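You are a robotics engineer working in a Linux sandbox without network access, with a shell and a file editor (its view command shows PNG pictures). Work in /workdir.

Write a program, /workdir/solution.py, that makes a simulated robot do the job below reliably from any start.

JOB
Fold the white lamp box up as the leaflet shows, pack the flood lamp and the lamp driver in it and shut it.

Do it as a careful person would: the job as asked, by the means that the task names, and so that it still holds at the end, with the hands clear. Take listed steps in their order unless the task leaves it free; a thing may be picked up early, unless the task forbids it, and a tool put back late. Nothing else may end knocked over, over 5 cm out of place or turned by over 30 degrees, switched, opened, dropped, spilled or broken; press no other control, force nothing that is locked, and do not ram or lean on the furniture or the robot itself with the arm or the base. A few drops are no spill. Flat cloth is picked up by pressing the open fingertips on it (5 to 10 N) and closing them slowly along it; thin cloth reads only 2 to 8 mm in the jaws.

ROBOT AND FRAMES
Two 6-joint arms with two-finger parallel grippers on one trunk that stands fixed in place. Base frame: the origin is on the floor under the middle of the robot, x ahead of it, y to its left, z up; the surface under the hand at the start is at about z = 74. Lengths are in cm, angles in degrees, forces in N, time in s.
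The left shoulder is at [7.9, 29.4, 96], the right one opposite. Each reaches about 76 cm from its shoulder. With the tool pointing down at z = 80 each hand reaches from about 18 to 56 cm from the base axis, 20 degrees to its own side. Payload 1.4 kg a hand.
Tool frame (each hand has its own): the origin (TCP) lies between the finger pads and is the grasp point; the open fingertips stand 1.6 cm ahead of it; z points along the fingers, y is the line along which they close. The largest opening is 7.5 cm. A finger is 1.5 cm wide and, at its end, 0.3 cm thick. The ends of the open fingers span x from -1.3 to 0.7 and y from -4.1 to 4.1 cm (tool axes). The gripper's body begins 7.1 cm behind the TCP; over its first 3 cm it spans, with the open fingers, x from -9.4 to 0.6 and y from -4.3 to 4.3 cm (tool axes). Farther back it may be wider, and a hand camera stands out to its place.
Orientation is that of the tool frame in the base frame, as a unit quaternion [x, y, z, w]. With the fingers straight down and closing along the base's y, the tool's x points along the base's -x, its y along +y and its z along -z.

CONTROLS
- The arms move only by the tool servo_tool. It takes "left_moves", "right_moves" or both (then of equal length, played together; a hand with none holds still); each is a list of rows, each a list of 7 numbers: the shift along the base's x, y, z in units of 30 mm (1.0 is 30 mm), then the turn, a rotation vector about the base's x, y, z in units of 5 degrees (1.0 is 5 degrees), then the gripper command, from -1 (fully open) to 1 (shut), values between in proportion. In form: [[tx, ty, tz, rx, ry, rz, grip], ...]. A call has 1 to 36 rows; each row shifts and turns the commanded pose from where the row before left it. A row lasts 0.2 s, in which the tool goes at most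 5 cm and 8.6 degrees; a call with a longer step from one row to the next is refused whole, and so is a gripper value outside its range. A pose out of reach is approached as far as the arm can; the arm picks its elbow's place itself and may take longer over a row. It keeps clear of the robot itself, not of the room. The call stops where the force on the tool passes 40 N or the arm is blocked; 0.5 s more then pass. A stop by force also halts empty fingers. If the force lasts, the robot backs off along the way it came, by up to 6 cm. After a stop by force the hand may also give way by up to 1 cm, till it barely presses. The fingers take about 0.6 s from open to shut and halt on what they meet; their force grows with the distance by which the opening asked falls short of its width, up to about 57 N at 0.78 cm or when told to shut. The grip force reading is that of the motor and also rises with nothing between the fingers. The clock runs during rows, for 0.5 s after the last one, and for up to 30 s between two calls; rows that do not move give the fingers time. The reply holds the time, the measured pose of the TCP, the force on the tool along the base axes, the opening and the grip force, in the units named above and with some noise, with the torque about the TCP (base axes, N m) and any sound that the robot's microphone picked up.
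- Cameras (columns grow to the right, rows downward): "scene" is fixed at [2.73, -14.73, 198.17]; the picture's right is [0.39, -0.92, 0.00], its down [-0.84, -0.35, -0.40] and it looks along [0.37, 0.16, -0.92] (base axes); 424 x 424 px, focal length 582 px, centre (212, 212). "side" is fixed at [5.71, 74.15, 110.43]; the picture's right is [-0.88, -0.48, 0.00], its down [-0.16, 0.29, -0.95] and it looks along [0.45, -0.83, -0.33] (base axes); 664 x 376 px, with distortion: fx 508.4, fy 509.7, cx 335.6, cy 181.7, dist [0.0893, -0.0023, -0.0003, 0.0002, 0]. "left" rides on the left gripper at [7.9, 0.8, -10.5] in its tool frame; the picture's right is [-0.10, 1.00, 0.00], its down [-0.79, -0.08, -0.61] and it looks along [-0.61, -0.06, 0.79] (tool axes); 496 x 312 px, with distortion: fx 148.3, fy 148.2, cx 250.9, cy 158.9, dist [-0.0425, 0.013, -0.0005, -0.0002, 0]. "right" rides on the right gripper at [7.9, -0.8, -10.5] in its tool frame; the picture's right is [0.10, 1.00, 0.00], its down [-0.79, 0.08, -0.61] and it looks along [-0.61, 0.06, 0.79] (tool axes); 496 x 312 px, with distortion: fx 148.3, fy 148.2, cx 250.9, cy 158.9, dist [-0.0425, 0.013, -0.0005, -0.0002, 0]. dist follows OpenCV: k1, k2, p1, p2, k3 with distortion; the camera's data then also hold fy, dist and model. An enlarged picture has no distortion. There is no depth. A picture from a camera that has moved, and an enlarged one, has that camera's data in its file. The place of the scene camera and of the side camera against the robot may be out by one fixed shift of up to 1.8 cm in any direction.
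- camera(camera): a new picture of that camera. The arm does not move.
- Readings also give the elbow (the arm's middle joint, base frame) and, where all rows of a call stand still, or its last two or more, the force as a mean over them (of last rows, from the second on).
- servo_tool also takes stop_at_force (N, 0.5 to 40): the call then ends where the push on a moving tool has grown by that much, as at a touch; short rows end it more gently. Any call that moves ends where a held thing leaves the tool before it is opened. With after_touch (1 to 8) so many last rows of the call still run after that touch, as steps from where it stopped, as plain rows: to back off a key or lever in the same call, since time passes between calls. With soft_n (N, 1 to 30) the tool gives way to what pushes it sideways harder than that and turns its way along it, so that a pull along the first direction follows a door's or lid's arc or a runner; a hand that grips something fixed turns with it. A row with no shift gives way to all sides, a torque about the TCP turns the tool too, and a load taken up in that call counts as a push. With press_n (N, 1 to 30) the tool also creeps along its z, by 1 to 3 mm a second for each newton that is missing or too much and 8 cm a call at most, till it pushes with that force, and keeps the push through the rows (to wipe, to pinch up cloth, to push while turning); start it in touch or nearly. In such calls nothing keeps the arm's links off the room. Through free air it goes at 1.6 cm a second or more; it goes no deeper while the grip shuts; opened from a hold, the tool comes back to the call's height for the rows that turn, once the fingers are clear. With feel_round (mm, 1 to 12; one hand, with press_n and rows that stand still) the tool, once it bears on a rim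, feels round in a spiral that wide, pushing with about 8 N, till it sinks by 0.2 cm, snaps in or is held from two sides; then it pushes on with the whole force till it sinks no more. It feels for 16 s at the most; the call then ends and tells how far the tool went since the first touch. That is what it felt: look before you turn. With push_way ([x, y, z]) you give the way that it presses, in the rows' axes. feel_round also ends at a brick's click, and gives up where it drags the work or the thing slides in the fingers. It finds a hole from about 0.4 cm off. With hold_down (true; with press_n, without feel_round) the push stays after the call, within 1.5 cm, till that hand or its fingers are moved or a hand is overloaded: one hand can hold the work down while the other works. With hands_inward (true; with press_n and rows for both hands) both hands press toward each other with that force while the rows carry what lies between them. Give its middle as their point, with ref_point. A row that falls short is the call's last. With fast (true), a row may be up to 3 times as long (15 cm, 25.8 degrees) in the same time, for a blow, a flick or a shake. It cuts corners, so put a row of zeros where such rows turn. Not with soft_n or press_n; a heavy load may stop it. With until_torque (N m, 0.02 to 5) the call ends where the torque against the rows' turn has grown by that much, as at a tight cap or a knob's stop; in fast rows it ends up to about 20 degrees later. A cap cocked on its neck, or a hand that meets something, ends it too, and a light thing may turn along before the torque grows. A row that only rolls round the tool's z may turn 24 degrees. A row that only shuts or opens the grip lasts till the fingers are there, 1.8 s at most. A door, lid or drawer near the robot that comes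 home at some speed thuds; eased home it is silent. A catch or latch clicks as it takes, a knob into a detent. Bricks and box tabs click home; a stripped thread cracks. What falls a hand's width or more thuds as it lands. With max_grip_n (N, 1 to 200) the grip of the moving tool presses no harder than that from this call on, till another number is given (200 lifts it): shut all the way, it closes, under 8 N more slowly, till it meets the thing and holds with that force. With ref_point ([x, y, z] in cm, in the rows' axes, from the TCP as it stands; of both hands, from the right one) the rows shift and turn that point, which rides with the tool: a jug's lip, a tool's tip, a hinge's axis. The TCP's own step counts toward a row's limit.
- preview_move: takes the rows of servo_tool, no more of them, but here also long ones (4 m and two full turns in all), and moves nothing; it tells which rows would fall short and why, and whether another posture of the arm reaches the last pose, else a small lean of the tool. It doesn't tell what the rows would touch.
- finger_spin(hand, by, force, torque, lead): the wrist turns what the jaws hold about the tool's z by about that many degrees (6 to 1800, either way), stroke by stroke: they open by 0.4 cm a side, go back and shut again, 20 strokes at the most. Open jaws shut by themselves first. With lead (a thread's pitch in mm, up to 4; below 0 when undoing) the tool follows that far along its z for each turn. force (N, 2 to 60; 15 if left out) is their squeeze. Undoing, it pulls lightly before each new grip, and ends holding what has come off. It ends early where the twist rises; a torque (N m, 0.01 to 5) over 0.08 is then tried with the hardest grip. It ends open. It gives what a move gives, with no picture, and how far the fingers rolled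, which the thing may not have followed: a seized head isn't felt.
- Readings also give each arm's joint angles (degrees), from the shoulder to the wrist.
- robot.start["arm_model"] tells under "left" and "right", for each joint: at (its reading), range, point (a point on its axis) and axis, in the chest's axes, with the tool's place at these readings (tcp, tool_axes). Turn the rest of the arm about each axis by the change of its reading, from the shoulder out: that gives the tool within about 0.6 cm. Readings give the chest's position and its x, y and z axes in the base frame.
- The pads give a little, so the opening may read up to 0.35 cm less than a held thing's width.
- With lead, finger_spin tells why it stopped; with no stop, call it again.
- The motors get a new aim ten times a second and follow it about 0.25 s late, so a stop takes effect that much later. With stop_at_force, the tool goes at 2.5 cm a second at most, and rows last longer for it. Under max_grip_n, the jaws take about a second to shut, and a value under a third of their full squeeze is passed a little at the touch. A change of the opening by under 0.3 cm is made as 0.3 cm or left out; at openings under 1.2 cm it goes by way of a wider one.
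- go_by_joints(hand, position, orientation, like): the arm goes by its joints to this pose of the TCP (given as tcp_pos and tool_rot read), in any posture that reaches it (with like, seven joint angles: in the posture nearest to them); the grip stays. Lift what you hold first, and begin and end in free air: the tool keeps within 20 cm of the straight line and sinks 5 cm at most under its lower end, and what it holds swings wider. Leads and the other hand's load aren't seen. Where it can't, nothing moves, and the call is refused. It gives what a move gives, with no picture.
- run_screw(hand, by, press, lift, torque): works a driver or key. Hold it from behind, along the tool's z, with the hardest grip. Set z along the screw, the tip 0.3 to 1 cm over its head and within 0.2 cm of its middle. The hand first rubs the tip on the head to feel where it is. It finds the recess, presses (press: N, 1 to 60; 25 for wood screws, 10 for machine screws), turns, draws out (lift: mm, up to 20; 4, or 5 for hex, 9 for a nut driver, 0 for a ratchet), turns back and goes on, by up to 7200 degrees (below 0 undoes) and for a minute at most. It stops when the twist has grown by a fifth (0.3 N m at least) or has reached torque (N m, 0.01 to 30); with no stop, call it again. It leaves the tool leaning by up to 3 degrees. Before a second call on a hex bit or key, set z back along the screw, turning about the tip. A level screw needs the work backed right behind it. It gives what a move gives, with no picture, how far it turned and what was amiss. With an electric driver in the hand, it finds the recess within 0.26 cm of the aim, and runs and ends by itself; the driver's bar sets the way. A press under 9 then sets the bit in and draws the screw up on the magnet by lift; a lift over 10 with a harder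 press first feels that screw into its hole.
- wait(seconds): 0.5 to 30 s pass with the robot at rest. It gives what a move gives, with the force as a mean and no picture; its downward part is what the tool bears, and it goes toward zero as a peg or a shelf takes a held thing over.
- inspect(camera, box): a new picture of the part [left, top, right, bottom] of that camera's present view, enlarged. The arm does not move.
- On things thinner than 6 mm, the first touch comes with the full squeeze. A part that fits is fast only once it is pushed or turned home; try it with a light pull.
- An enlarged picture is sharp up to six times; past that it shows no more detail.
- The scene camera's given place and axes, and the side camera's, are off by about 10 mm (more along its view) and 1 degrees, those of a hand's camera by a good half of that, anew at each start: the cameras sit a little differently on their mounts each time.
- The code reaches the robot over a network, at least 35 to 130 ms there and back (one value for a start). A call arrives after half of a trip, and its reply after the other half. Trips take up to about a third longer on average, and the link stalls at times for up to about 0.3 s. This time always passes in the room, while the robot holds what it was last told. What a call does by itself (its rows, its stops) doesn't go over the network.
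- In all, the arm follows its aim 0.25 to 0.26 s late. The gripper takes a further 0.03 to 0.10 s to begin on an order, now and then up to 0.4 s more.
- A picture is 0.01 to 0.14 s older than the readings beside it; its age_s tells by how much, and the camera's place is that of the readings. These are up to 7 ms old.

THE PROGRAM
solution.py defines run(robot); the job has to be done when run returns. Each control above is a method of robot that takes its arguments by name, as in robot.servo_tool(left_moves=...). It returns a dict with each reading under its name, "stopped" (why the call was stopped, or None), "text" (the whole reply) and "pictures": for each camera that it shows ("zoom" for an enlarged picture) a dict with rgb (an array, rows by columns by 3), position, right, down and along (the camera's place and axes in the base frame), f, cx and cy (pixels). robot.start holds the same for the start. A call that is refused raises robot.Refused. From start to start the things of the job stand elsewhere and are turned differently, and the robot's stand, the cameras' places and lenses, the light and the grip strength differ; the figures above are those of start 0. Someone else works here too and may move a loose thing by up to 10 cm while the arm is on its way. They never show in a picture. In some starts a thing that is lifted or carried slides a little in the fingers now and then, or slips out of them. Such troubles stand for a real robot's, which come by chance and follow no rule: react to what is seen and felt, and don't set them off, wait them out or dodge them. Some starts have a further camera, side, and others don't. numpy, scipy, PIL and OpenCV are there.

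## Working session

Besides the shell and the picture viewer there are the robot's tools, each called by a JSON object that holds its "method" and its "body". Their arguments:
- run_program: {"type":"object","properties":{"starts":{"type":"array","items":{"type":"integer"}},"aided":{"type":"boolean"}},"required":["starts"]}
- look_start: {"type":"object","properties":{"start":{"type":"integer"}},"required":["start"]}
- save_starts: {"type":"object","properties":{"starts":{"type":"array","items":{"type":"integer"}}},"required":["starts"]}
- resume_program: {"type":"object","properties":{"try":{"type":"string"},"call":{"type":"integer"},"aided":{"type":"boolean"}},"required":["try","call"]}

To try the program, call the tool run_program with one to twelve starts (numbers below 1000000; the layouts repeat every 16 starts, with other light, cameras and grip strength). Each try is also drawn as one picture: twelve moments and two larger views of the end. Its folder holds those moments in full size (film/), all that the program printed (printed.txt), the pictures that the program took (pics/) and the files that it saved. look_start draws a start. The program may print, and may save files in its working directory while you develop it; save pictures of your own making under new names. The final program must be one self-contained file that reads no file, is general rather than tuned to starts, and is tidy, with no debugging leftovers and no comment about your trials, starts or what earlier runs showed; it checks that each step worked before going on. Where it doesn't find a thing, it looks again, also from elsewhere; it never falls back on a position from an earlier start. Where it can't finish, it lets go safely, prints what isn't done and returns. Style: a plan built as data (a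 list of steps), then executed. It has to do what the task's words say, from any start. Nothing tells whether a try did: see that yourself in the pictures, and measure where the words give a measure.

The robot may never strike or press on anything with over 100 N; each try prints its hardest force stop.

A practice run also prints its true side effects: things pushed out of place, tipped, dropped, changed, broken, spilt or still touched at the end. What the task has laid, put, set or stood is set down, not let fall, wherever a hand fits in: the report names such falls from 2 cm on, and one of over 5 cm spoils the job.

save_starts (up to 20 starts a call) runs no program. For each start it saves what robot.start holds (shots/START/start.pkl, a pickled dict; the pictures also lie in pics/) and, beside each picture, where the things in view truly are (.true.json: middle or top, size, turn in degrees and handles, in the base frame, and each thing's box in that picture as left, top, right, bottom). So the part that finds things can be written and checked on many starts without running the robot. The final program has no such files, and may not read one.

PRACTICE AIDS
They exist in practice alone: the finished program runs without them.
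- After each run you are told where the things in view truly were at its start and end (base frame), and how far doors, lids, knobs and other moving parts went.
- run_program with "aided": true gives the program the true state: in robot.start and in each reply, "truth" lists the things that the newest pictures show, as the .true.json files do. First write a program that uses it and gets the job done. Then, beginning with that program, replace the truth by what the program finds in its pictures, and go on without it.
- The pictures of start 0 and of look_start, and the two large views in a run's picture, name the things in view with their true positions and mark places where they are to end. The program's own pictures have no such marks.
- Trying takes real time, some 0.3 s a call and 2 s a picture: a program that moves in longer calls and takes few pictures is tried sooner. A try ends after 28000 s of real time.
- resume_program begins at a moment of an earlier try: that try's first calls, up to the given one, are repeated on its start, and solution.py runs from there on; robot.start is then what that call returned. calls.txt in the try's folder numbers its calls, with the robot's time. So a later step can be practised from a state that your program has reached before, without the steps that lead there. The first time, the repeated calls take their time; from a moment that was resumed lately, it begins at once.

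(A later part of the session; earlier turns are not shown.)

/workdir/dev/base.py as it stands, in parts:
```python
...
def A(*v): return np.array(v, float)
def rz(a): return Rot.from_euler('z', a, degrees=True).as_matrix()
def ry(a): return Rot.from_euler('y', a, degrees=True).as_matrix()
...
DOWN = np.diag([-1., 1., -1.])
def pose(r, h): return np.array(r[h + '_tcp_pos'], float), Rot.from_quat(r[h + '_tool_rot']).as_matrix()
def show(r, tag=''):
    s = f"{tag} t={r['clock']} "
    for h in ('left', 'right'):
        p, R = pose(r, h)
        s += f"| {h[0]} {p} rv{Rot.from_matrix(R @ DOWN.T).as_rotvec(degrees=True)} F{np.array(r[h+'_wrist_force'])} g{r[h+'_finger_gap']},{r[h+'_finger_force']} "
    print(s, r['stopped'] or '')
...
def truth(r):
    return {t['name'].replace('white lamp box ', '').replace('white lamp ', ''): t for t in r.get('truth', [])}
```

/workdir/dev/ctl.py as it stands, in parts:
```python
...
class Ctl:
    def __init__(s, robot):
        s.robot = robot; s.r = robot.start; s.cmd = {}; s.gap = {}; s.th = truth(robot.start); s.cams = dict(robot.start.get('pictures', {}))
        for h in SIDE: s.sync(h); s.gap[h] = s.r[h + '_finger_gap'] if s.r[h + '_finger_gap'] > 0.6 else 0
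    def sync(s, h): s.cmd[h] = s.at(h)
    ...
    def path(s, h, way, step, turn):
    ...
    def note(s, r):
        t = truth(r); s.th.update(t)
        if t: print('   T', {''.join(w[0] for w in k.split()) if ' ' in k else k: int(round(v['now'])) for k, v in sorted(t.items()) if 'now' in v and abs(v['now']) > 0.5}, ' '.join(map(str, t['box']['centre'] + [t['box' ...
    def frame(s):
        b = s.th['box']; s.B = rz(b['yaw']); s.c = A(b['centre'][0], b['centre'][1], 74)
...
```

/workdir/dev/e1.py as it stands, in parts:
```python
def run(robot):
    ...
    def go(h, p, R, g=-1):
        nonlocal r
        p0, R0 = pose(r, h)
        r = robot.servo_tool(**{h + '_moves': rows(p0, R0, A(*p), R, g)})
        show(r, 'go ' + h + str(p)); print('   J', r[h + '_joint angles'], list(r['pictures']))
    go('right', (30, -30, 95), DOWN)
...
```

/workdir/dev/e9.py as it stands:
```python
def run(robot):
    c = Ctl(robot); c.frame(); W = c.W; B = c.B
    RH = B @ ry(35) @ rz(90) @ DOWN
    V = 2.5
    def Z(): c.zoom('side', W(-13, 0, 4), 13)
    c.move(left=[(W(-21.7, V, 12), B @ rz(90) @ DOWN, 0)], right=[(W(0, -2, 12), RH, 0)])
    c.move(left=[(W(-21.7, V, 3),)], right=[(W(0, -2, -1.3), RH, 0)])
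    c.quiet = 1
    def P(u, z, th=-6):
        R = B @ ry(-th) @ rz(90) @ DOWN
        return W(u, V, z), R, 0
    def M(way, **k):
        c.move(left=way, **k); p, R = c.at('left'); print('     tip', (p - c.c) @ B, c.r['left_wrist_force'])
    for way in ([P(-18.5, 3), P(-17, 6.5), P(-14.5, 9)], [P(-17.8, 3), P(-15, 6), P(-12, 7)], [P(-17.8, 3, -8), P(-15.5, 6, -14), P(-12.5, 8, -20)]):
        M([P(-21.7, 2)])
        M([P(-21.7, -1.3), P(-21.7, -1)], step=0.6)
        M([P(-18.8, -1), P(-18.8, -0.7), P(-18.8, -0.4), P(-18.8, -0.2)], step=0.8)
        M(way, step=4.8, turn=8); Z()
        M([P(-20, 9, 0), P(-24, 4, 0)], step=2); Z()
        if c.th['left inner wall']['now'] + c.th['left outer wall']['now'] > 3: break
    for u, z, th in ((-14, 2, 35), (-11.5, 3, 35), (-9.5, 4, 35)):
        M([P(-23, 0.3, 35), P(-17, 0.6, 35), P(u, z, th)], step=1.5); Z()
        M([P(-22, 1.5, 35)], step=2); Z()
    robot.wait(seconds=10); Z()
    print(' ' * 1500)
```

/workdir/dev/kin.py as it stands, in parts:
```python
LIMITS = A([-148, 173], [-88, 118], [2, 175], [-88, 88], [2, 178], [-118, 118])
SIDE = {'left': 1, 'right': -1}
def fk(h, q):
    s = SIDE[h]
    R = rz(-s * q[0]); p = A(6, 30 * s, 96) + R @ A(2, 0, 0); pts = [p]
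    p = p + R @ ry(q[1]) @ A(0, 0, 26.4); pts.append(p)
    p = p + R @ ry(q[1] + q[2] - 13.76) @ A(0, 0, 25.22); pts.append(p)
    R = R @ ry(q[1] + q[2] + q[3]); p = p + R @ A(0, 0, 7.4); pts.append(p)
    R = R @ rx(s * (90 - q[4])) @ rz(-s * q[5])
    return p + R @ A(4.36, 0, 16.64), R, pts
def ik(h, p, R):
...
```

View /workdir/pics/m.png

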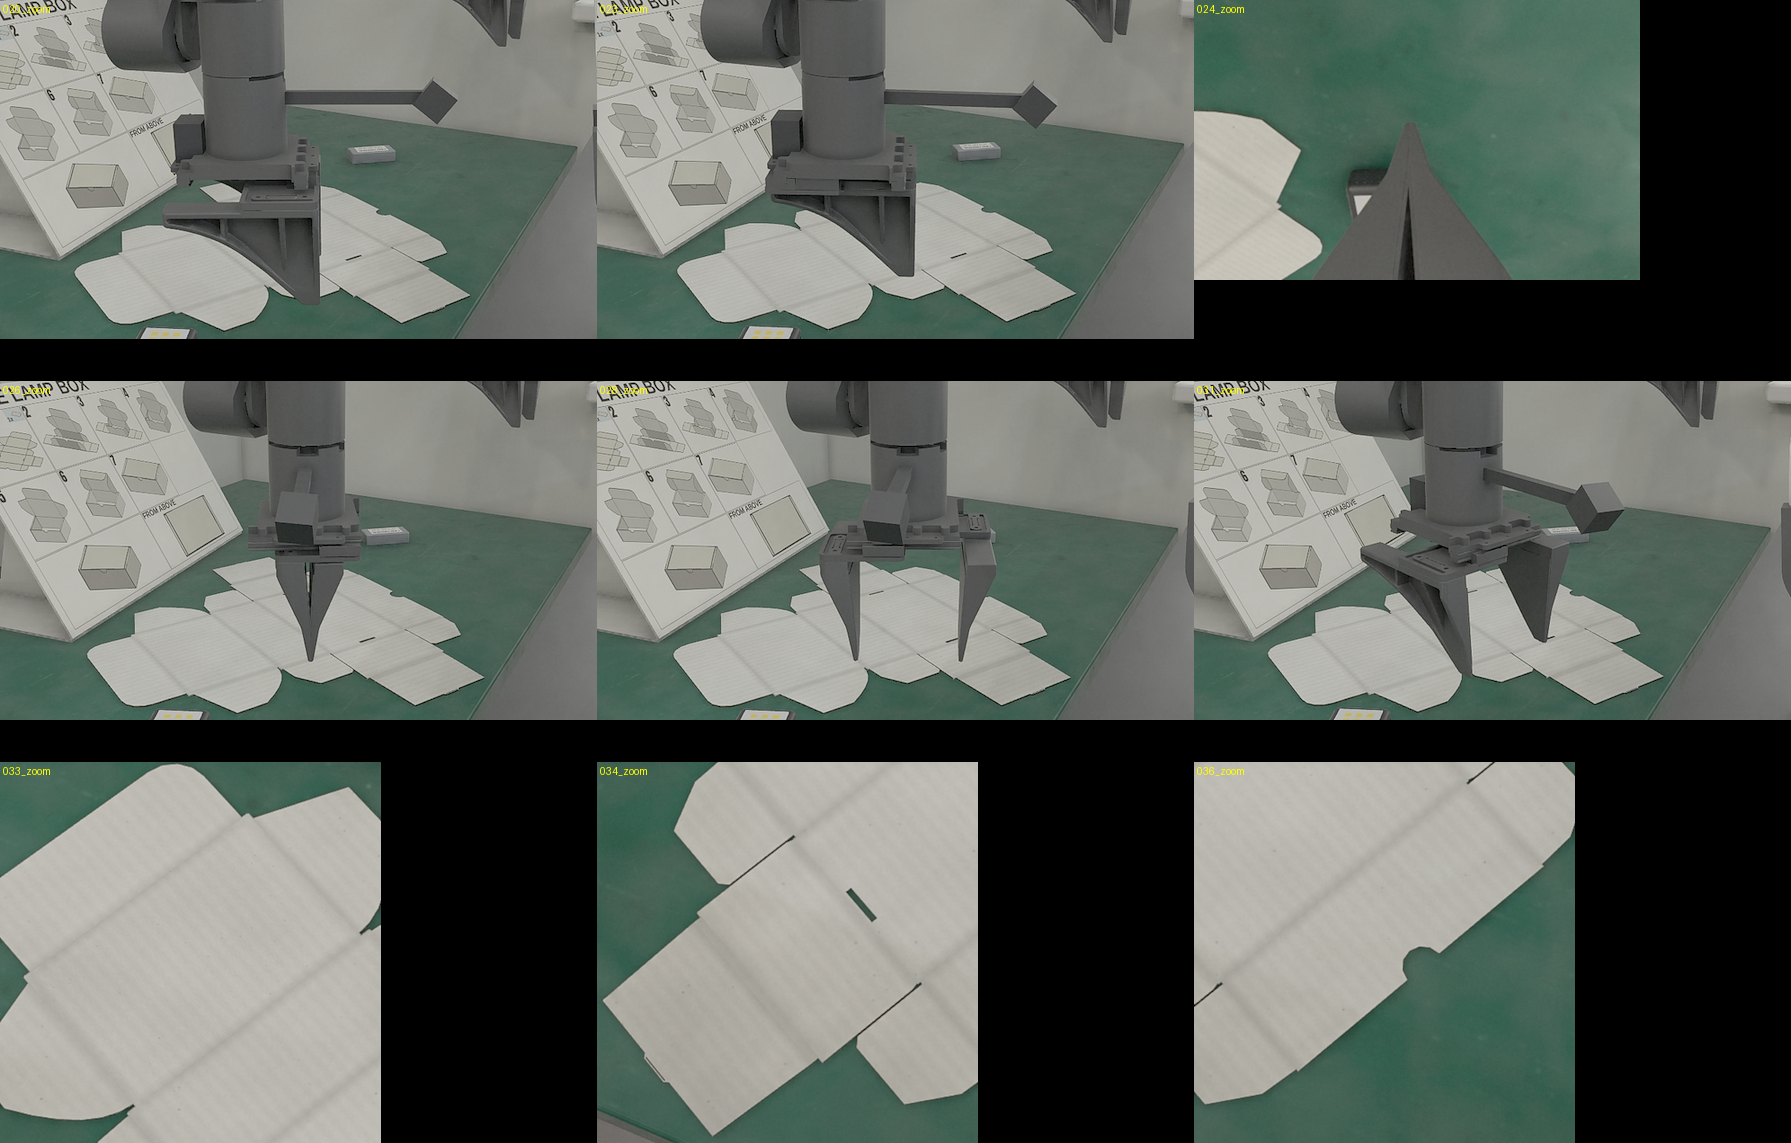

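```bash
cd /workdir && cat > dev/rep.py <<'E'
"""Offline replica (development only)."""
import mujoco, numpy as np, cv2, sys
from PIL import Image
from scipy.spatial import ConvexHull
exec(open('/workdir/dev/base.py').read() + open('/workdir/dev/kin.py').read())
T = 0.15
def f(v, k=0.01): return ' '.join(f'{x * k:.6f}' for x in np.ravel(v))
def arc(c, r, a0, a1, n=5): return [(c[0] + r * np.cos(a), c[1] + r * np.sin(a)) for a in np.radians(np.linspace(a0, a1, n))]
def rect(u0, u1, v0, v1): return [(u0, v0), (u1, v0), (u1, v1), (u0, v1)]
PAN = {'box': (None, None, None, [rect(-8.55, 8.55, -5.1, 5.1)], 0),
       'front wall': ('box', (0, -5.1), (-1, 0), [rect(-8.35, 8.35, -11.27, -5.1)], 16.7),
       'back wall': ('box', (0, 5.1), (1, 0), [rect(-8.35, 8.35, 5.1, 11.3)], 16.7),
       'lid': ('back wall', (0, 11.3), (1, 0), [rect(-7.75, 7.75, 11.3, 21.23)], 15.5),
       'tuck flap': ('lid', (0, 21.23), (1, 0), [[(-7.33, 21.23), (7.33, 21.23)] + arc((5.03, 24.55), 2.3, 0, 90) + arc((-5.03, 24.55), 2.3, 90, 180)], 14.7)}
for nm, s in (('left', -1), ('right', 1)):
    M = lambda P, t=1: [(s * u, t * v) for u, v in P]
    ear = [(8.35, 5.3), (12.5, 5.3), (12.93, 5.7), (12.93, 9.6), (10.45, 11.05), (8.35, 11.15)]
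    PAN[nm + ' front ear'] = ('front wall', (s * 8.35, 0), (0, -s), [M(ear, -1)], 5.85)
    PAN[nm + ' back ear'] = ('back wall', (s * 8.35, 0), (0, -s), [M(ear)], 5.85)
    PAN[nm + ' outer wall'] = ('box', (s * 8.58, 0), (0, -s), [M(rect(8.58, 14.77, -5.2, 5.2))], 10.4)
    PAN[nm + ' wall top'] = (nm + ' outer wall', (s * 14.77, 0), (0, -s), [M(rect(14.77, 15.26, -4.9, 4.9))], 9.8)
    PAN[nm + ' inner wall'] = (nm + ' wall top', (s * 15.26, 0), (0, -s), [M([(15.26, -4.9), (21.15, -4.65), (21.15, 4.65), (15.26, 4.9)])], 9.8)
    PAN[nm + ' lid wing'] = ('lid', (s * 7.75, 0), (0, -s), [M([(7.75, 11.5), (9.2, 11.8), (10.5, 12.6), (12.1, 14.1), (12.98, 15.8), (12.98, 19.05), (7.75, 20.9)])], 9.4)
FING = [(1.6, -0.5, 0.27), (-1, -3.1, 0.7), (-2.6, -5.2, 1.3), (-4.3, -9.0, 2.0), (-5.6, -9.8, 2.4)]
def xml(P):
    meshes = []; 
    def mesh(V):
        meshes.append(f'<mesh name="m{len(meshes)}" vertex="{f(V)}"/>'); return f'm{len(meshes) - 1}'
    def panel(n):
        par, pv, ax, polys, L = PAN[n]
        if par is None: o = f'<body name="box" pos="{f([P["x"], P["y"], 74 + T / 2])}" euler="0 0 {P["yaw"]}"><freejoint name="box"/>'
        else: o = f'<body name="{n}"><joint name="{n}" pos="{f([*pv, 0])}" axis="{ax[0]} {ax[1]} 0" range="{P["lo"]} {P["hi"]}" stiffness="{P["m"] * L / 100 / np.radians(P["ey"])}" damping="{P["damp"] * L / 10}" armature="{P["arm"]}"/>'
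        for Q in polys: o += f'<geom name="{n}" class="card" mesh="{mesh([(u, v, z) for u, v in Q for z in (-T / 2, T / 2)])}"/>'
        return o + ''.join(panel(k) for k in PAN if PAN[k][0] == n) + '</body>'
    def arm(h):
        s = SIDE[h]; fr = [0.55, 2.0, 1.4, 0.2, 0.2, 0.14]; am = [.032, .032, .032, .0018, .0018, .0018]; kd = [5, 5, 5, 1.5, 1.5, 1.5]; kp = [80, 80, 80, 10, 10, 10]
        J = lambda i, ax, ref=0: f'<joint name="{h}{i}" axis="{ax}" ref="{ref}" frictionloss="{fr[i] * P["fric"]}" armature="{am[i]}" damping="{kd[i]}" stiffness="{kp[i]}" solreffriction="0.004 1" solimpfriction="0.99 0.999 0.001"/>'
        B = lambda n, p: f'<body name="{h}{n}" pos="{f(p)}" gravcomp="1">'
        o = B('a', (6, 30 * s, 96)) + J(0, f'0 0 {-s}') + '<geom class="arm" type="cylinder" size=".035 .03" mass=".2"/>'
        o += B('b', (2, 0, 0)) + J(1, '0 1 0') + '<geom class="arm" type="capsule" fromto="0 0 0 0 0 .264" size=".035" mass="1.3"/>'
        o += B('c', (0, 0, 26.4)) + J(2, '0 1 0') + f'<geom class="arm" type="capsule" fromto="0 0 0 {f(ry(-13.76) @ A(0, 0, 25.22))}" size=".033" mass=".9"/>'
        o += B('d', ry(-13.76) @ A(0, 0, 25.22)) + J(3, '0 1 0') + '<geom class="arm" type="capsule" fromto="0 0 0 -.04 0 .07" size=".03" mass=".45"/>'
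        o += B('e', (0, 0, 7.4)) + J(4, f'{-s} 0 0', 90) + '<geom class="arm" type="cylinder" pos="0 0 .005" size=".03 .035" mass=".35"/>'
        o += B('f', (0, 0, 0)) + J(5, f'0 0 {-s}') + '<geom class="arm" type="cylinder" pos="0 0 .06" size=".029 .025" mass=".4"/>'
        o += B('tool', (4.36, 0, 16.64)) + f'<geom name="{h} body" class="arm" type="box" pos="{f((-4.4, 0, -8.1))}" size="{f((5, 4.3, 1))}" mass=".2"/>'
        o += f'<geom name="{h} stalk" class="arm" type="capsule" fromto="{f((-2, 0, -12.4, 8, .8 * s, -12))}" size=".005" mass=".01"/><geom name="{h} cam" class="arm" type="box" pos="{f((8.9, .8 * s, -11.8))}" euler="0 -37.7 0" size=".012 .012 .012" mass=".03"/>'
        for k in (1, -1):
            o += B(f'fin{k}', (0, 0, 0)) + f'<joint name="{h}g{k}" type="slide" axis="0 {k} 0" range="0 .0375" armature=".5" damping="150" solreflimit="0.004 1"/>'
            for i, (a, b) in enumerate(zip(FING, FING[1:])):
                o += f'<geom name="{h} finger{k}.{i}" class="fin" mass=".015" mesh="{mesh([(x, k * y, z) for z, x0, t in (a, b) for x in (x0, .6) for y in (0, t)])}"/>'
            o += f'<geom name="{h} slide{k}" class="fin" type="box" mass=".01" pos="{f((-4.4, k * 1.2, -6.3))}" size="{f((5, 1.2, .7))}"/></body>'
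        return o + '</body>' * 7
    W = panel('box'); arms = ''
    for h, bit in (('left', 2), ('right', 4)): arms += arm(h).replace('class="arm"', f'class="arm" contype="{bit}" conaffinity="{7 - bit}"').replace('class="fin"', f'class="fin" contype="{bit}" conaffinity="{7 - bit}"')
    items = ''.join(f'<body name="{n}" pos="{f((*P[n][:2], 74 + z[2] / 2))}" euler="0 0 {P[n][2]}"><freejoint name="{n}"/><geom name="{n}" type="box" size="{f(A(*z) / 2)}" mass="{m}" rgba="{c}" friction=".6"/></body>' for n, z, m, c in (('flood lamp', (5.6, 5, 2.4), .08, '.8 .7 .1 1'), ('lamp driver', (7, 3.2, 1.8), .05, '.3 .4 .8 1')))
    return f'''<mujoco><option timestep="0.002" integrator="implicitfast" cone="elliptic" impratio="{P["imp"]}"><flag multiccd="enable"/></option>
<default><geom solref="0.004 1" solimp="0.95 0.99 0.001"/><default class="card"><geom type="mesh" density="{P["dens"]}" friction="{P["mu"]}" rgba=".95 .95 .9 1"/></default>
<default class="arm"><geom rgba=".4 .4 .45 1" friction=".5"/></default><default class="fin"><geom type="mesh" rgba=".6 .35 .3 1" friction="{P["muf"]}"/></default></default>
<asset>{"".join(meshes)}</asset><worldbody><geom name="table" type="plane" pos="0 0 .74" size="1 1 .1" friction="{P["mut"]}" rgba=".1 .4 .3 1"/>
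<geom name="platform" type="box" pos="0 0 .86" size=".15 .42 .03" contype="0" conaffinity="6" rgba=".3 .3 .3 1" group="3"/>{W}{items}{arms}</worldbody>
<equality>{"".join(f'<joint joint1="{h}g1" joint2="{h}g-1" solref="0.004 1"/>' for h in SIDE)}</equality>
<actuator>{"".join(f'<position name="{h}{k}" joint="{h}g{k}" kp="14000" forcerange="-57 57"/>' for h in SIDE for k in (1, -1))}</actuator></mujoco>'''
DEF = dict(x=33, y=0, yaw=-90, m=0.5, ey=12, hard=0.05, damp=0.002, arm=2e-5, dens=330, mu=0.5, mut=0.5, muf=1.0, imp=10, fric=1.0, lo=-60, hi=175, err=0.0, seed=0, angles={})
DEF['flood lamp'] = (30, 32, 10); DEF['lamp driver'] = (30, -32, 20)
class Refused(Exception): pass
class Robot:
    Refused = Refused
    def __init__(s, **kw):
        s.P = P = {**DEF, **kw}; s.m = m = mujoco.MjModel.from_xml_string(xml(P)); s.d = d = mujoco.MjData(m); s.rng = np.random.default_rng(P['seed'])
        s.qa = {h: [m.joint(f'{h}{i}').qposadr[0] for i in range(6)] for h in SIDE}; s.names = [n for n in PAN if n != 'box']
        s.ca = np.array([m.joint(n).qposadr[0] for n in s.names]); s.k0 = m.qpos_spring[s.ca].copy()
        s.off = {h: s.rng.normal(size=6) * P['err'] * A(.2, .2, .3, .5, .5, .8) for h in SIDE}
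        s.cmd = {}; s.aim = {}; s.q = {}; s.g = {h: -1. for h in SIDE}; s.hits = {}; s.frames = []; s.fmax = 0; s.rec = 0; s.locked = set()
        for h in SIDE:
            s.cmd[h] = (A(32, 20 * SIDE[h], 95), DOWN.copy()); s.aim[h] = ik(h, *s.cmd[h])[0]; s.q[h] = [s.aim[h].copy() for _ in range(3)]
            d.qpos[s.qa[h]] = m.qpos_spring[s.qa[h]] = np.radians(s.aim[h] + s.off[h])
            for k in (1, -1): d.joint(f'{h}g{k}').qpos = d.actuator(f'{h}{k}').ctrl = .0375
        for n, a in P['angles'].items(): d.joint(n).qpos = m.qpos_spring[m.joint(n).qposadr[0]] = np.radians(a)
        mujoco.mj_forward(m, d); s.start = s.reply()
    def tick(s, n):
        m, d, P = s.m, s.d, s.P
        for _ in range(n):
            for h in SIDE:
                Q = s.q[h]; Q[0] += (s.aim[h] - Q[0]) * .2; Q[1] += (Q[0] - Q[1]) * .2
                m.qpos_spring[s.qa[h]] = np.radians(Q[1] + s.off[h])
                for k in (1, -1): d.actuator(f'{h}{k}').ctrl = (1 - s.g[h]) / 2 * .0375 - .004 * (s.g[h] > .99)
            for _ in range(2):
                mujoco.mj_step(m, d, 4)
                q = d.qpos[s.ca]; mid = q * (1 - P['hard']); e = np.radians(P['ey']); m.qpos_spring[s.ca] = np.clip(m.qpos_spring[s.ca], mid - e, mid + e)
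            for i in range(d.ncon):
                a, b = (m.geom(g).name for g in d.contact.geom[i])
                if a.split(' ')[0] in SIDE and a not in PAN or b.split(' ')[0] in SIDE and b not in PAN or not a or not b: s.hits[tuple(sorted((a or 'arm', b or 'arm')))] = 1
            if s.rec and int(d.time / s.rec) != int((d.time - .016) / s.rec): s.snap()
    def servo_tool(s, left_moves=None, right_moves=None, stop_at_force=None, fast=False, **kw):
        M = {h: np.array(r, float) for h, r in (('left', left_moves), ('right', right_moves)) if r is not None}; stopped = None; text = ''
        for r in M.values():
            if len(r) > 36 or np.linalg.norm(r[:, :3], axis=1).max() * 3 > 5 * (3 if fast else 1) + 1e-6 or np.linalg.norm(r[:, 3:6], axis=1).max() * 5 > 8.6 * (3 if fast else 1): raise Refused(str(r))
        for i in range(len(next(iter(M.values())))):
            a = {}
            for h, r in M.items():
                p, R = s.cmd[h]; s.cmd[h] = (p + r[i, :3] * 3, Rot.from_rotvec(r[i, 3:6] * 5, degrees=True).as_matrix() @ R); s.g[h] = r[i, 6]
                q, mg = ik(h, *s.cmd[h]); w = s.cmd[h][0] - s.cmd[h][1] @ A(4.36, 0, 16.64)
                if mg < 0 or w[0] < 23 and w[2] < 100: text = f'LIMIT {h} {q.round()} wrist {w.round()}'
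                a[h] = (s.aim[h].copy(), np.clip(q, LIMITS[:, 0], LIMITS[:, 1]))
            for k in range(1, 7):
                for h in M: s.aim[h] = a[h][0] + (a[h][1] - a[h][0]) * k / 6
                s.tick(2)
        s.tick(36); return s.reply(stopped, text)
    def wait(s, seconds): s.tick(int(seconds / .016)); return s.reply()
    def camera(s, camera): s.tick(6); return s.reply()
    def inspect(s, camera, box): return s.camera(camera)
    def angles(s): return dict(zip(s.names, np.degrees(s.d.qpos[s.ca])))
    def reply(s, stopped=None, text=''):
        d = s.d; r = dict(stopped=stopped, text=text, clock=round(d.time, 1), pictures={})
        for h in SIDE:
            q = np.degrees(d.qpos[s.qa[h]]) - s.off[h]; p, R, _ = fk(h, q); F = np.zeros(3); w = np.zeros(6)
            for i in range(d.ncon):
                for sg, g in zip((-1, 1), d.contact.geom[i]):
                    if s.m.body(s.m.geom_bodyid[g]).name.startswith(h) and s.m.geom(g).name not in PAN:
                        mujoco.mj_contactForce(s.m, d, i, w); F += sg * d.contact.frame[i].reshape(3, 3).T @ w[:3]
            r.update({h + '_tcp_pos': p, h + '_tool_rot': Rot.from_matrix(R).as_quat(), h + '_wrist_force': F.round(1), h + '_finger_gap': round(d.joint(h + 'g1').qpos[0] * 200, 2), h + '_finger_force': 0, h + '_joint angles': np.insert(q, 2, 0)})
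        r['truth'] = [dict(name='white lamp box ' + n, now=a) for n, a in s.angles().items()]
        for n, k in (('box', 'white lamp box'), ('flood lamp',) * 2, ('lamp driver',) * 2):
            R = d.body(n).xmat.reshape(3, 3); r['truth'].append(dict(name=k, centre=[round(x, 1) for x in d.body(n).xpos * 100], yaw=round(np.degrees(np.arctan2(R[1, 0], R[0, 0])), 1), tilt=round(np.degrees(np.arccos(min(1, R[2, 2]))))))
        return r
    VIEW = dict(az=150, el=25, at=(0, 0, 5), half=20)
    def snap(s, label='', **kw):
        V = {**s.VIEW, **kw}; m, d = s.m, s.d; w, h = 400, 300
        R = rz(V['az']) @ ry(-V['el']); c = d.body('box').xpos * 100 + A(*V['at']); k = w / 2 / V['half']
        Z = np.full((h, w), -1e9); I = np.zeros((h, w, 3)); G = np.full((h, w), -1); I[:] = (.1, .35, .27)
        for g in range(m.ngeom):
            t = m.geom_type[g]; z = m.geom_size[g]
            if t == 0 or m.geom_group[g] == 3 or m.body(m.geom_bodyid[g]).name[-2:] in ('ta', 'tb', 'tc'): continue
            if t == 7: i = m.geom_dataid[g]; X = m.mesh_vert[m.mesh_vertadr[i]:m.mesh_vertadr[i] + m.mesh_vertnum[i]]
            elif t == 6: X = np.array([(a, b, e) for a in (-1, 1) for b in (-1, 1) for e in (-1, 1)]) * z
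            else: X = np.array([(z[0] * np.cos(a), z[0] * np.sin(a), e * z[1]) for a in np.arange(8) * np.pi / 4 for e in (-1, 1)])
            X = ((X @ d.geom_xmat[g].reshape(3, 3).T + d.geom_xpos[g]) * 100 - c) @ R; H = ConvexHull(X)
            for tri, eq in zip(H.simplices, H.equations):
                if eq[0] < .02: continue
                uv = np.c_[w / 2 + X[tri, 1] * k, h / 2 - X[tri, 2] * k]; mk = np.zeros((h, w), np.uint8); cv2.fillConvexPoly(mk, (uv * 16).astype(np.int32), 1, 8, 4); yy, xx = np.nonzero(mk)
                zz = np.minimum(-(eq[3] + eq[1] * (xx - w / 2) / k + eq[2] * (h / 2 - yy) / k) / eq[0], X[tri, 0].max()); ok = zz > Z[yy, xx]; yy, xx = yy[ok], xx[ok]
                Z[yy, xx] = zz[ok]; G[yy, xx] = g; I[yy, xx] = m.geom_rgba[g, :3] * (.55 + .45 * abs(eq[:3] @ A(.6, -.4, .7)))
        I[1:, 1:][(G[1:, 1:] != G[:-1, 1:]) | (G[1:, 1:] != G[1:, :-1])] *= .5
        im = (I * 255).clip(0, 255).astype(np.uint8); cv2.putText(im, f'{label} {d.time:.1f}', (4, 14), 0, .45, (255, 255, 0)); s.frames.append(im)
    def sheet(s, cols=4, n=16):
        F = s.frames if len(s.frames) <= n else [s.frames[int(i)] for i in np.linspace(0, len(s.frames) - 1, n)]; F = F + [F[0] * 0] * (-len(F) % cols)
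        Image.fromarray(np.vstack([np.hstack(F[i:i + cols]) for i in range(0, len(F), cols)])).save('/workdir/pics/m.png')
E
cat > /tmp/t1.py <<'E'
import sys,time; sys.path.insert(0,'/workdir/dev')
from rep import *
import os; os.chdir('/tmp')
exec(open('/workdir/dev/ctl.py').read()+open('/workdir/dev/e9.py').read())
r=Robot(x=36.3,y=-8.8,yaw=-78); r.VIEW=dict(az=180,el=15,at=(0,12,4),half=16)
def zoom(s,*a): r.snap(); s.note(r.camera('side'))
Ctl.zoom=zoom
t=time.time(); run(r); print(time.time()-t, r.d.time, r.m.body_subtreemass[r.m.body('box').id], r.hits); r.sheet()
E
python3 /tmp/t1.py | cut -c1-200 | grep -v '^ *$'
```

```text
 t=1.7 | l [34.19 13.27 86.89] err[-0.05  0.33  0.89] rv[-0.2 -0.4 -0.5] F[0. 0. 0.] g-0.03 | r [34.69 -9.43 86.91] err[ 0.35 -0.22  0.91] rv[-1.1 -0.9 -0.8] F[0. 0. 0.] g-0.03 ['']
 t=3.5 | l [34.85 12.92 78.08] err[ 0.62 -0.02  1.08] rv[-0.5 -1.  -0.4] F[0. 0. 0.] g-0.03 | r [34.63 -9.23 74.29] err[ 0.29 -0.01  1.59] rv[-0.4  0.6 -0.8] F[-0.6 -2.3  4.3] g-0.03 ['']
 t=4.2 | l [34.45 12.66 76.46] err[ 0.22 -0.29  0.46] rv[-2.  -0.8 -0.4] F[0. 0. 0.] g-0.03 ['']
     tip [-21.37   2.65   2.46] [0. 0. 0.]
 t=6.1 | l [34.06 12.91 74.03] err[-0.17 -0.04  1.03] rv[-0.9  0.7 -0.3] F[-0.4  0.5  5.1] g-0.03 ['']
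     tip [-21.7    2.32   0.03] [-0.4  0.5  5.1]
 t=8.1 | l [34.04 12.71 74.1 ] err[-0.79  2.6   0.3 ] rv[ 4.2  1.5 -0.8] F[-0.2  4.3  1. ] g-0.03 ['']
     tip [-21.51   2.27   0.1 ] [-0.2  4.3  1. ]
 t=9.2 | l [35.96  6.46 82.16] err[ 0.23  0.56 -0.84] rv[ 1.  -0.5 -0.7] F[0. 0. 0.] g-0.03 ['']
     tip [-15.     2.84   8.16] [0. 0. 0.]
   T {'liw': 17, 'lwt': 16} 36.4 -8.7 74.1 -78.7 0
 t=11.2 | l [33.84 15.26 78.13] err[0.08 0.07 0.13] rv[1.3 0.1 0.5] F[0. 0. 0.] g-0.03 ['']
     tip [-24.05   2.6    4.13] [0. 0. 0.]
   T {'liw': 17, 'lwt': 16} 36.4 -8.7 74.1 -78.7 0
 t=14.4 | l [35.2   6.38 75.95] err[-0.63  0.97 -0.05] rv[ 0.7  0.5 -0.3] F[-0.8  3.2  0.9] g-0.03 ['']
     tip [-15.08   2.08   1.95] [-0.8  3.2  0.9]
   T {'liw': 32, 'low': 1, 'lwt': 63} 36.4 -8.7 74.1 -78.8 0
 t=16.0 | l [34.82 13.15 74.9 ] err[ 0.65 -0.09 -0.6 ] rv[ 0.9 -0.3  0.7] F[0. 0. 0.] g-0.03 ['']
     tip [-21.77   3.12   0.9 ] [0. 0. 0.]
   T {'liw': 20, 'lwt': 48} 36.5 -8.8 74.1 -79.1 0
 t=19.0 | l [35.56  4.51 76.69] err[-0.8   1.54 -0.31] rv[1.9 1.1 0. ] F[-1.   4.5  1.3] g-0.03 ['']
     tip [-13.17   2.04   2.69] [-1.   4.5  1.3]
   T {'liw': 31, 'low': 13, 'lwt': 104} 36.5 -8.8 74.1 -79.3 0
 t=20.8 | l [34.4  13.23 74.86] err[ 0.23 -0.01 -0.64] rv[1.1 0.8 0.7] F[0. 0. 0.] g-0.03 ['']
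     tip [-21.94   2.73   0.86] [0. 0. 0.]
   T {'liw': 20, 'lwt': 88} 36.5 -8.8 74.1 -79.3 0
 t=24.0 | l [36.54  1.47 78.42] err[-0.23  0.46  0.42] rv[-0.5 -0.4 -0.6] F[-0.4  1.5  0.6] g-0.03 ['']
     tip [-9.99  2.37  4.42] [-0.4  1.5  0.6]
   T {'liw': 33, 'low': 17, 'lwt': 104} 36.5 -8.8 74.1 -79.4 0
 t=26.0 | l [34.22 13.26 74.85] err[ 0.05  0.02 -0.65] rv[1.2 1.3 0.7] F[0. 0. 0.] g-0.03 ['']
     tip [-22.01   2.55   0.85] [0. 0. 0.]
   T {'liw': 21, 'low': 3, 'lwt': 89} 36.5 -8.8 74.1 -79.4 0
   T {'liw': 21, 'low': 3, 'lwt': 89} 36.5 -8.8 74.1 -79.4 0
7.474609613418579 36.207999999998286 0.05139590756137117 {('box', 'right finger-1.0'): 1, ('left finger-1.0', 'table'): 1, ('left finger-1.0', 'left inner wall'): 1, ('left finger-1.1', 'left inner wa
```

```bash
mkdir -p /workdir/src && cd /workdir
cat > src/a_core.py <<'E'
"""Fold a roll-end mailer box, pack the flood lamp and the lamp driver in it and shut it.

Lengths are in cm and angles in degrees. The box frame has its origin under the middle of the box's
floor, x toward the lid, y toward the left side wall and z up. Hand poses are written for the left
hand and are mirrored for the right one.
"""
import cv2
import numpy as np
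from scipy.optimize import least_squares
from scipy.spatial.transform import Rotation

TABLE = 74.0
LEFT, RIGHT = 1, -1
NAME = {LEFT: 'left', RIGHT: 'right'}
DOWN = np.diag([-1.0, 1.0, -1.0])
TIP = np.array([0.05, 0.0, 1.6])
WIDEST = 7.5


class Trouble(Exception):
    """A step cannot be done."""


def vec(*values):
    return np.array(values, float)


def turn(x=0.0, y=0.0, z=0.0):
    """The rotation matrix of a rotation vector in degrees."""
    return Rotation.from_rotvec([x, y, z], degrees=True).as_matrix()


def turn_of(matrix):
    return Rotation.from_matrix(matrix).as_rotvec(degrees=True)


def cos(angle):
    return np.cos(np.radians(angle))


def sin(angle):
    return np.sin(np.radians(angle))


def wrap(angle, period=360.0):
    return (angle + period / 2) % period - period / 2


class Frame:
    """A place and a heading on the table."""

    def __init__(self, x=0.0, y=0.0, yaw=0.0):
        self.x, self.y, self.yaw = float(x), float(y), float(yaw)
        self.origin, self.axes = vec(x, y, TABLE), turn(z=yaw)

    def to_base(self, points):
        return np.asarray(points, float) @ self.axes.T + self.origin

    def from_base(self, points):
        return (np.asarray(points, float) - self.origin) @ self.axes

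    def pose(self, side, x, y, z, yaw=0.0, ahead=0.0, out=0.0, gap=0.0):
        """Fingertips at (x, y, z); the hand is turned by yaw and then leans ahead (+x) and out (+y)."""
        axes = self.axes @ turn(-side * out, ahead) @ turn(z=side * yaw) @ DOWN
        return self.to_base([x, side * y, z]), axes, gap


E
cat > src/b_arms.py <<'E'
class Arms:
    """Moves the fingertips through poses (position, axes, opening) and keeps the last reading."""

    def __init__(self, robot):
        self.robot, self.reading = robot, robot.start
        self.aim = {side: self.read(side) for side in NAME}

    def read(self, side):
        name = NAME[side]
        axes = Rotation.from_quat(self.reading[name + '_tool_rot']).as_matrix()
        return vec(*self.reading[name + '_tcp_pos']) + axes @ TIP, axes, self.reading[name + '_finger_gap']

    def force(self, side):
        return vec(*self.reading[NAME[side] + '_wrist_force'])

    @staticmethod
    def row(old, new):
        shift = (new[0] - new[1] @ TIP) - (old[0] - old[1] @ TIP)
        grip = np.clip(1 - 2 * new[2] / WIDEST, -1, 1)
        return [float(v) for v in (*shift / 3, *turn_of(new[1] @ old[1].T) / 5, grip)]

    def move(self, ways, step=4.2, swing=8.0, **options):
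        """ways: for each side a list of poses. The hands pass their n-th poses together."""
        paths = {side: [self.aim[side]] for side in ways}
        for k in range(max(map(len, ways.values()))):
            legs = {side: (paths[side][-1], way[min(k, len(way) - 1)]) for side, way in ways.items()}
            count = int(np.ceil(max(max(np.linalg.norm(b[0] - a[0]) / step, np.linalg.norm(turn_of(b[1] @ a[1].T)) / swing, 0.01)
                                    for a, b in legs.values())))
            for side, (a, b) in legs.items():
                rotation = turn_of(b[1] @ a[1].T)
                paths[side] += [(a[0] + (b[0] - a[0]) * t, turn(*rotation * t) @ a[1], a[2] + (b[2] - a[2]) * t)
                                for t in np.arange(1, count + 1) / count]
        for first in range(0, len(next(iter(paths.values()))) - 1, 36):
            parts = {side: path[first:first + 37] for side, path in paths.items()}
            rows = {NAME[side] + '_moves': [self.row(a, b) for a, b in zip(part, part[1:])] for side, part in parts.items()}
            self.reading = self.robot.servo_tool(**rows, **options)
            self.aim.update({side: part[-1] for side, part in parts.items()})
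            if self.reading['stopped'] or 'out of reach' in self.reading['text']:
                self.aim.update({side: (*self.read(side)[:2], self.aim[side][2]) for side in parts})
                return False
        return True


E
cat > dev/h.py <<'E'
"""harness for the replica: exec the src parts, with truth-based seeing"""
import sys, time, os; sys.path.insert(0, '/workdir/dev')
import rep
from rep import Robot
for p in ('a_core', 'b_arms'): exec(open(f'/workdir/src/{p}.py').read())
def short(n): return ''.join(w[0] for w in n.split()) if ' ' in n else n
class Rig:
    def __init__(s, verbose=1, **kw):
        s.r = Robot(**kw); s.a = Arms(s.r); s.v = verbose; s.see()
    def see(s):
        t = rep.truth(s.r.reply()); b = t['box']; s.box = Frame(*b['centre'][:2], b['yaw'] + 90); s.ang = s.r.angles(); s.tilt = b['tilt']
    def P(s, *a, **k): return s.box.pose(*a, **k)
    def go(s, L=None, R=None, tag='', snap=0, **k):
        ways = {side: [w if isinstance(w[0], np.ndarray) else s.P(side, *w) for w in W] for side, W in ((1, L), (-1, R)) if W}
        s.r.hits = {}; s.a.move(ways, **k); t = s.a.reading['text']
        if snap: s.r.snap(tag)
        if s.v and (tag or t):
            b = rep.truth(s.r.reply())['box']
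            print(tag, f"{s.r.d.time:.0f}s", *[f"{NAME[side][0]}{s.box.from_base(s.a.read(side)[0]).round(1)}F{s.a.force(side)}" for side in ways], {short(k): round(v) for k, v in s.r.angles().items() if abs(v) > 1}, *b['centre'][:2], round(b['yaw'] + 90, 1), b['tilt'], t,
                  sorted({'-'.join(short(x) if x in rep.PAN else x.split('.')[0] for x in k) for k in s.r.hits}) if s.v > 1 else '')
E
cat > /tmp/t2.py <<'E'
exec(open('/workdir/dev/h.py').read())
def back(g, pre=2.0, lean=7, top=45, step=4.8, fast=False, cy=9.7):
    H=(-1,2,-1.5,-90,0,35)
    g.go(R=[(-1,2,10)+H[3:]], L=[(22,cy+.3,10,65)])
    n=vec(.943,.333); x=20.9-(cy-7.75)*.354
    def F(d,z): return (x+n[0]*d, cy+n[1]*d, z, 65, -lean*n[0], -lean*n[1])
    g.go(R=[H], L=[F(1.0,2)],step=2.5)
    g.go(L=[F(1.0,-1.3),F(1.0,-1)],step=1)
    g.go(L=[F(-pre,-1),F(-pre,-.6),F(-pre,-.2)],step=.8,tag='pre',snap=1)
    r=x-5.1-pre*n[0]
    g.r.rec=.15
    g.go(L=[(5.1+r*cos(a),cy-pre*n[1],r*sin(a)+.3,65,-lean*n[0],-lean*n[1]) for a in np.arange(15,top+1,15)],step=step,fast=fast,tag='flick'); g.r.rec=0
    p=g.box.from_base(g.a.aim[1][0])
    g.go(L=[(p[0]+4,p[1]+4,p[2]+2,65)],tag='off',snap=1)
g=Rig(x=30,verbose=2); g.r.VIEW=dict(az=110,el=15,at=(10,0,8),half=22); back(g); g.r.sheet()
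for kw in (dict(pre=1.5),dict(pre=2.5),dict(pre=3),dict(top=75),dict(lean=2),dict(lean=12)):
    for P in (dict(),dict(m=1.0,imp=3)):
        g=Rig(x=30,verbose=0,**P); back(g,**kw); g.see(); print(kw,P,{short(k):round(v) for k,v in g.ang.items() if abs(v)>1},g.box.x,g.box.yaw)
E
python3 /tmp/t2.py
```

```text
pre 8s l[21.2  9.8  0.1]F[3.4 1.7 1.1] {} 30.3 0.6 -0.1 0  ['box-right finger-1', 'box-right finger1', 'left finger1-llw', 'left finger1-table']
flick 9s l[17.5  9.8  9.9]F[2.7 2.2 1.4] {'bw': 29, 'lid': 18, 'llw': 3} 30.3 0.6 -0.2 0  ['box-right finger-1', 'box-right finger1', 'left finger1-llw']
off 10s l[19.  13.2 12.2]F[0. 0. 0.] {'bw': 12, 'lid': 4} 30.3 0.6 -0.2 0  ['box-right finger-1', 'box-right finger1', 'left finger1-llw']
{'pre': 1.5} {} {'bw': 14, 'lid': -2} 30.3 -0.20000000000000284
{'pre': 1.5} {'m': 1.0, 'imp': 3} {'bw': 12} 30.3 -0.20000000000000284
{'pre': 2.5} {} {'bw': 6, 'lid': 29} 30.3 -0.20000000000000284
{'pre': 2.5} {'m': 1.0, 'imp': 3} {} 30.3 -0.20000000000000284
{'pre': 3} {} {'lid': 42} 30.3 -0.20000000000000284
{'pre': 3} {'m': 1.0, 'imp': 3} {} 30.3 -0.20000000000000284
{'top': 75} {} {'bw': 12, 'lid': 30} 30.3 -0.20000000000000284
{'top': 75} {'m': 1.0, 'imp': 3} {} 30.3 -0.20000000000000284
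{'lean': 2} {} {'bw': 12, 'lid': 6} 30.3 -0.20000000000000284
{'lean': 2} {'m': 1.0, 'imp': 3} {'bw': 11} 30.3 -0.20000000000000284
{'lean': 12} {} {'bw': 12, 'lid': 4} 30.3 -0.20000000000000284
{'lean': 12} {'m': 1.0, 'imp': 3} {} 30.3 -0.20000000000000284
```

View /workdir/pics/m.png

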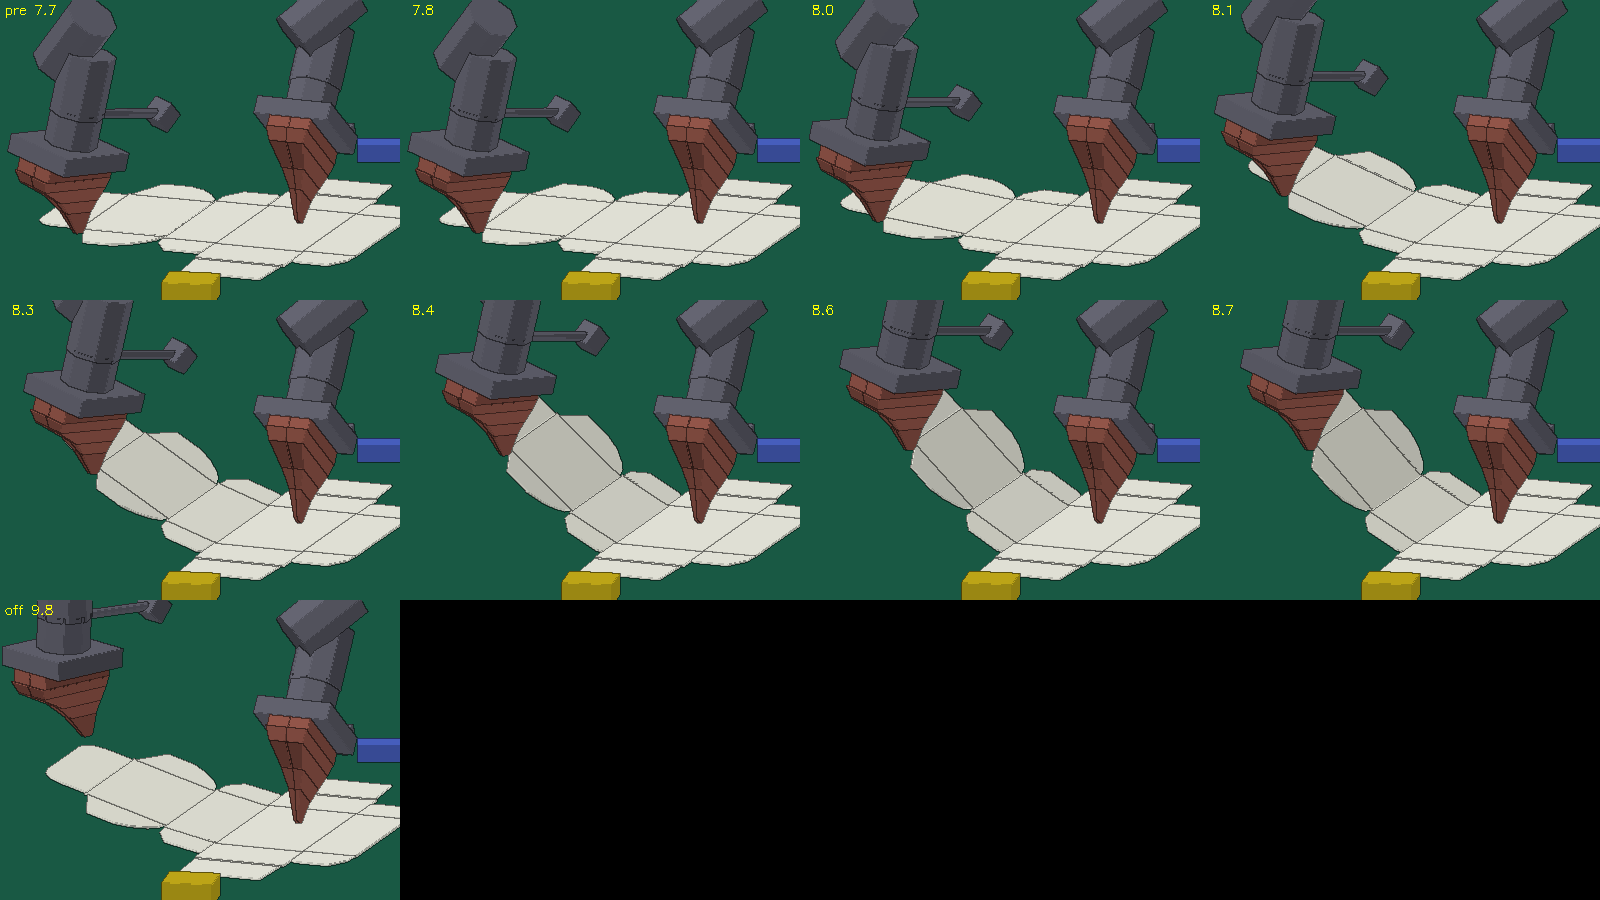

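```bash
cd /workdir && cat > /tmp/s1.py <<'E'
exec(open('/workdir/dev/h.py').read())
def back(g, pre=1.4, lean=7, top=45, step=4.8, fast=False, cy=9.5):
    H=(-1.5,1,-1.6,-90,-5,35)
    g.go(R=[(-1.5,1,10)+H[3:]], L=[(22,cy+.3,10,65)])
    n=vec(.943,.333); x=20.9-(cy-7.75)*.354
    def F(d,z): return (x+n[0]*d, cy+n[1]*d, z, 65, -lean*n[0], -lean*n[1])
    g.go(R=[H], L=[F(1.0,2)],step=2.5)
    g.go(L=[F(1.0,-1.3),F(1.0,-1)],step=1)
    g.go(L=[F(-2,-1),F(-2,-.6),F(-2,-.2)],step=.8,tag='pre')
    r=x-5.1-pre*n[0]
    g.go(L=[(5.1+r*cos(a),cy-pre*n[1],r*sin(a)+.3,65,-lean*n[0],-lean*n[1]) for a in np.arange(top/3,top+1,top/3)],step=step,fast=fast,tag='flick')
    p=g.box.from_base(g.a.aim[1][0])
    g.go(L=[(p[0]+3,p[1]+3,p[2]+1,65),(22,17,8,20,0,30)],tag='off',snap=1)
def back2(g,end=105,r=18.0):
    g.go(L=[(23,15,3,20,-10,55),(23,12,.5,20,-10,55),(23,5,.5,20,-10,55)],tag='under',snap=1)
    for A in ((15,30),(45,60),(75,90),(end,)):
        g.go(L=[(5.1+r*cos(a),5,r*sin(a),20,-10,55) for a in A],tag='arc',snap=1)
    g.go(L=[(9,5,19,20,-10,55),(10,18,22,20,0,30)],tag='off',snap=1)
def front(g,pre=2.3,lean=7,y=3.5,out=35):
    H=(0,3,-1.6,-90,0,40)
    g.go(R=[(0,3,8)+H[3:]], L=[(-12.3,y+6,12,-90,lean,out)])
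    def F(x,z): return (x,y,z,-90,lean,out)
    g.go(R=[H], L=[F(-12.2,2)],step=2.5)
    g.go(L=[F(-12.2,-1.3),F(-12.2,-1)],step=1)
    x=-11.27-.3+pre
    g.go(L=[F(x,-1),F(x,-.6),F(x,-.2)],step=.8,tag='pre',snap=1)
    g.go(L=[F(x+1.3,4.2),F(x+3,5.5)],step=4.9,tag='flick',snap=1)
    g.go(L=[F(-13,7)],tag='off',snap=1)
if __name__=='__main__':
    g=Rig(x=33,verbose=2); g.r.VIEW=dict(az=140,el=15,at=(5,0,10),half=26); back(g); back2(g); g.see(); g.r.VIEW=dict(az=170,el=15,at=(0,0,10),half=22); front(g); g.r.sheet()
E
python3 /tmp/s1.py
```

```text
 3s l[22.3  9.8 10.3]F[0. 0. 0.] r[-0.8 -1.2 11.1]F[0. 0. 0.] {} 33.0 0.0 0.0 0 LIMIT left [18. 75. 14. 91. 90. 83.] wrist [ 57.  14. 102.] []
 4s l[20.6 10.   1.3]F[0. 0. 0.] r[-0.6 -0.6  0.5]F[-3.  -4.8 10.7] {} 33.5 0.8 -0.3 0 LIMIT left [18. 77. 14. 89. 91. 83.] wrist [ 56.  14. 101.] ['box-right finger-1', 'box-right finger1']
pre 8s l[20.8  9.3  0.2]F[1.4 1.3 2.3] {} 33.6 0.9 -0.3 0  ['box-right finger1', 'left finger-1-llw', 'left finger1-llw']
flick 9s l[15.8  9.2  9.5]F[0. 0. 0.] {} 33.6 0.9 -0.3 0  ['box-right finger1', 'left finger1-llw']
off 11s l[22.6 17.1  8.5]F[0. 0. 0.] {} 33.6 0.9 -0.4 0 LIMIT left [ 3. 81. 14. 84. 60. 23.] wrist [59. 27. 97.] ['box-right finger1']
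under 13s l[23.5  4.8  2.2]F[0. 0. 0.] {} 33.6 0.9 -0.4 0  ['box-right finger1']
arc 14s l[21.2  5.1  8.6]F[0. 0. 0.] {} 33.6 0.9 -0.4 0  ['box-right finger1']
arc 16s l[14.   5.1 15.1]F[0. 0. 0.] {} 33.6 0.9 -0.4 0  ['box-right finger1']
arc 17s l[ 5.1  5.1 17.7]F[0. 0. 0.] {} 33.6 0.9 -0.4 0  ['box-right finger1']
arc 18s l[ 0.4  5.1 17.1]F[0. 0. 0.] {} 33.6 0.9 -0.4 0  ['box-right finger1']
off 20s l[10.2 17.4 22.7]F[0. 0. 0.] {} 33.6 0.9 -0.4 0  ['box-right finger1']
pre 28s l[-11.8   3.1   0.4]F[-3.7 -0.5  3.7] {} 33.8 0.8 0.4 0  ['box-right finger-1', 'box-right finger1', 'left finger1-table']
flick 29s l[-7.1  3.4  4.7]F[0. 0. 0.] {} 34.3 1.0 -2.1 0  ['box-right finger-1', 'box-right finger1', 'fw-left finger1', 'left finger1-table']
off 30s l[-13.2   3.5   6.8]F[0. 0. 0.] {} 34.3 1.0 -2.1 0 LIMIT left [ 48.   4. 143.  10.  62. -37.] wrist [23. 11. 98.] ['box-right finger-1', 'box-right finger1']
```

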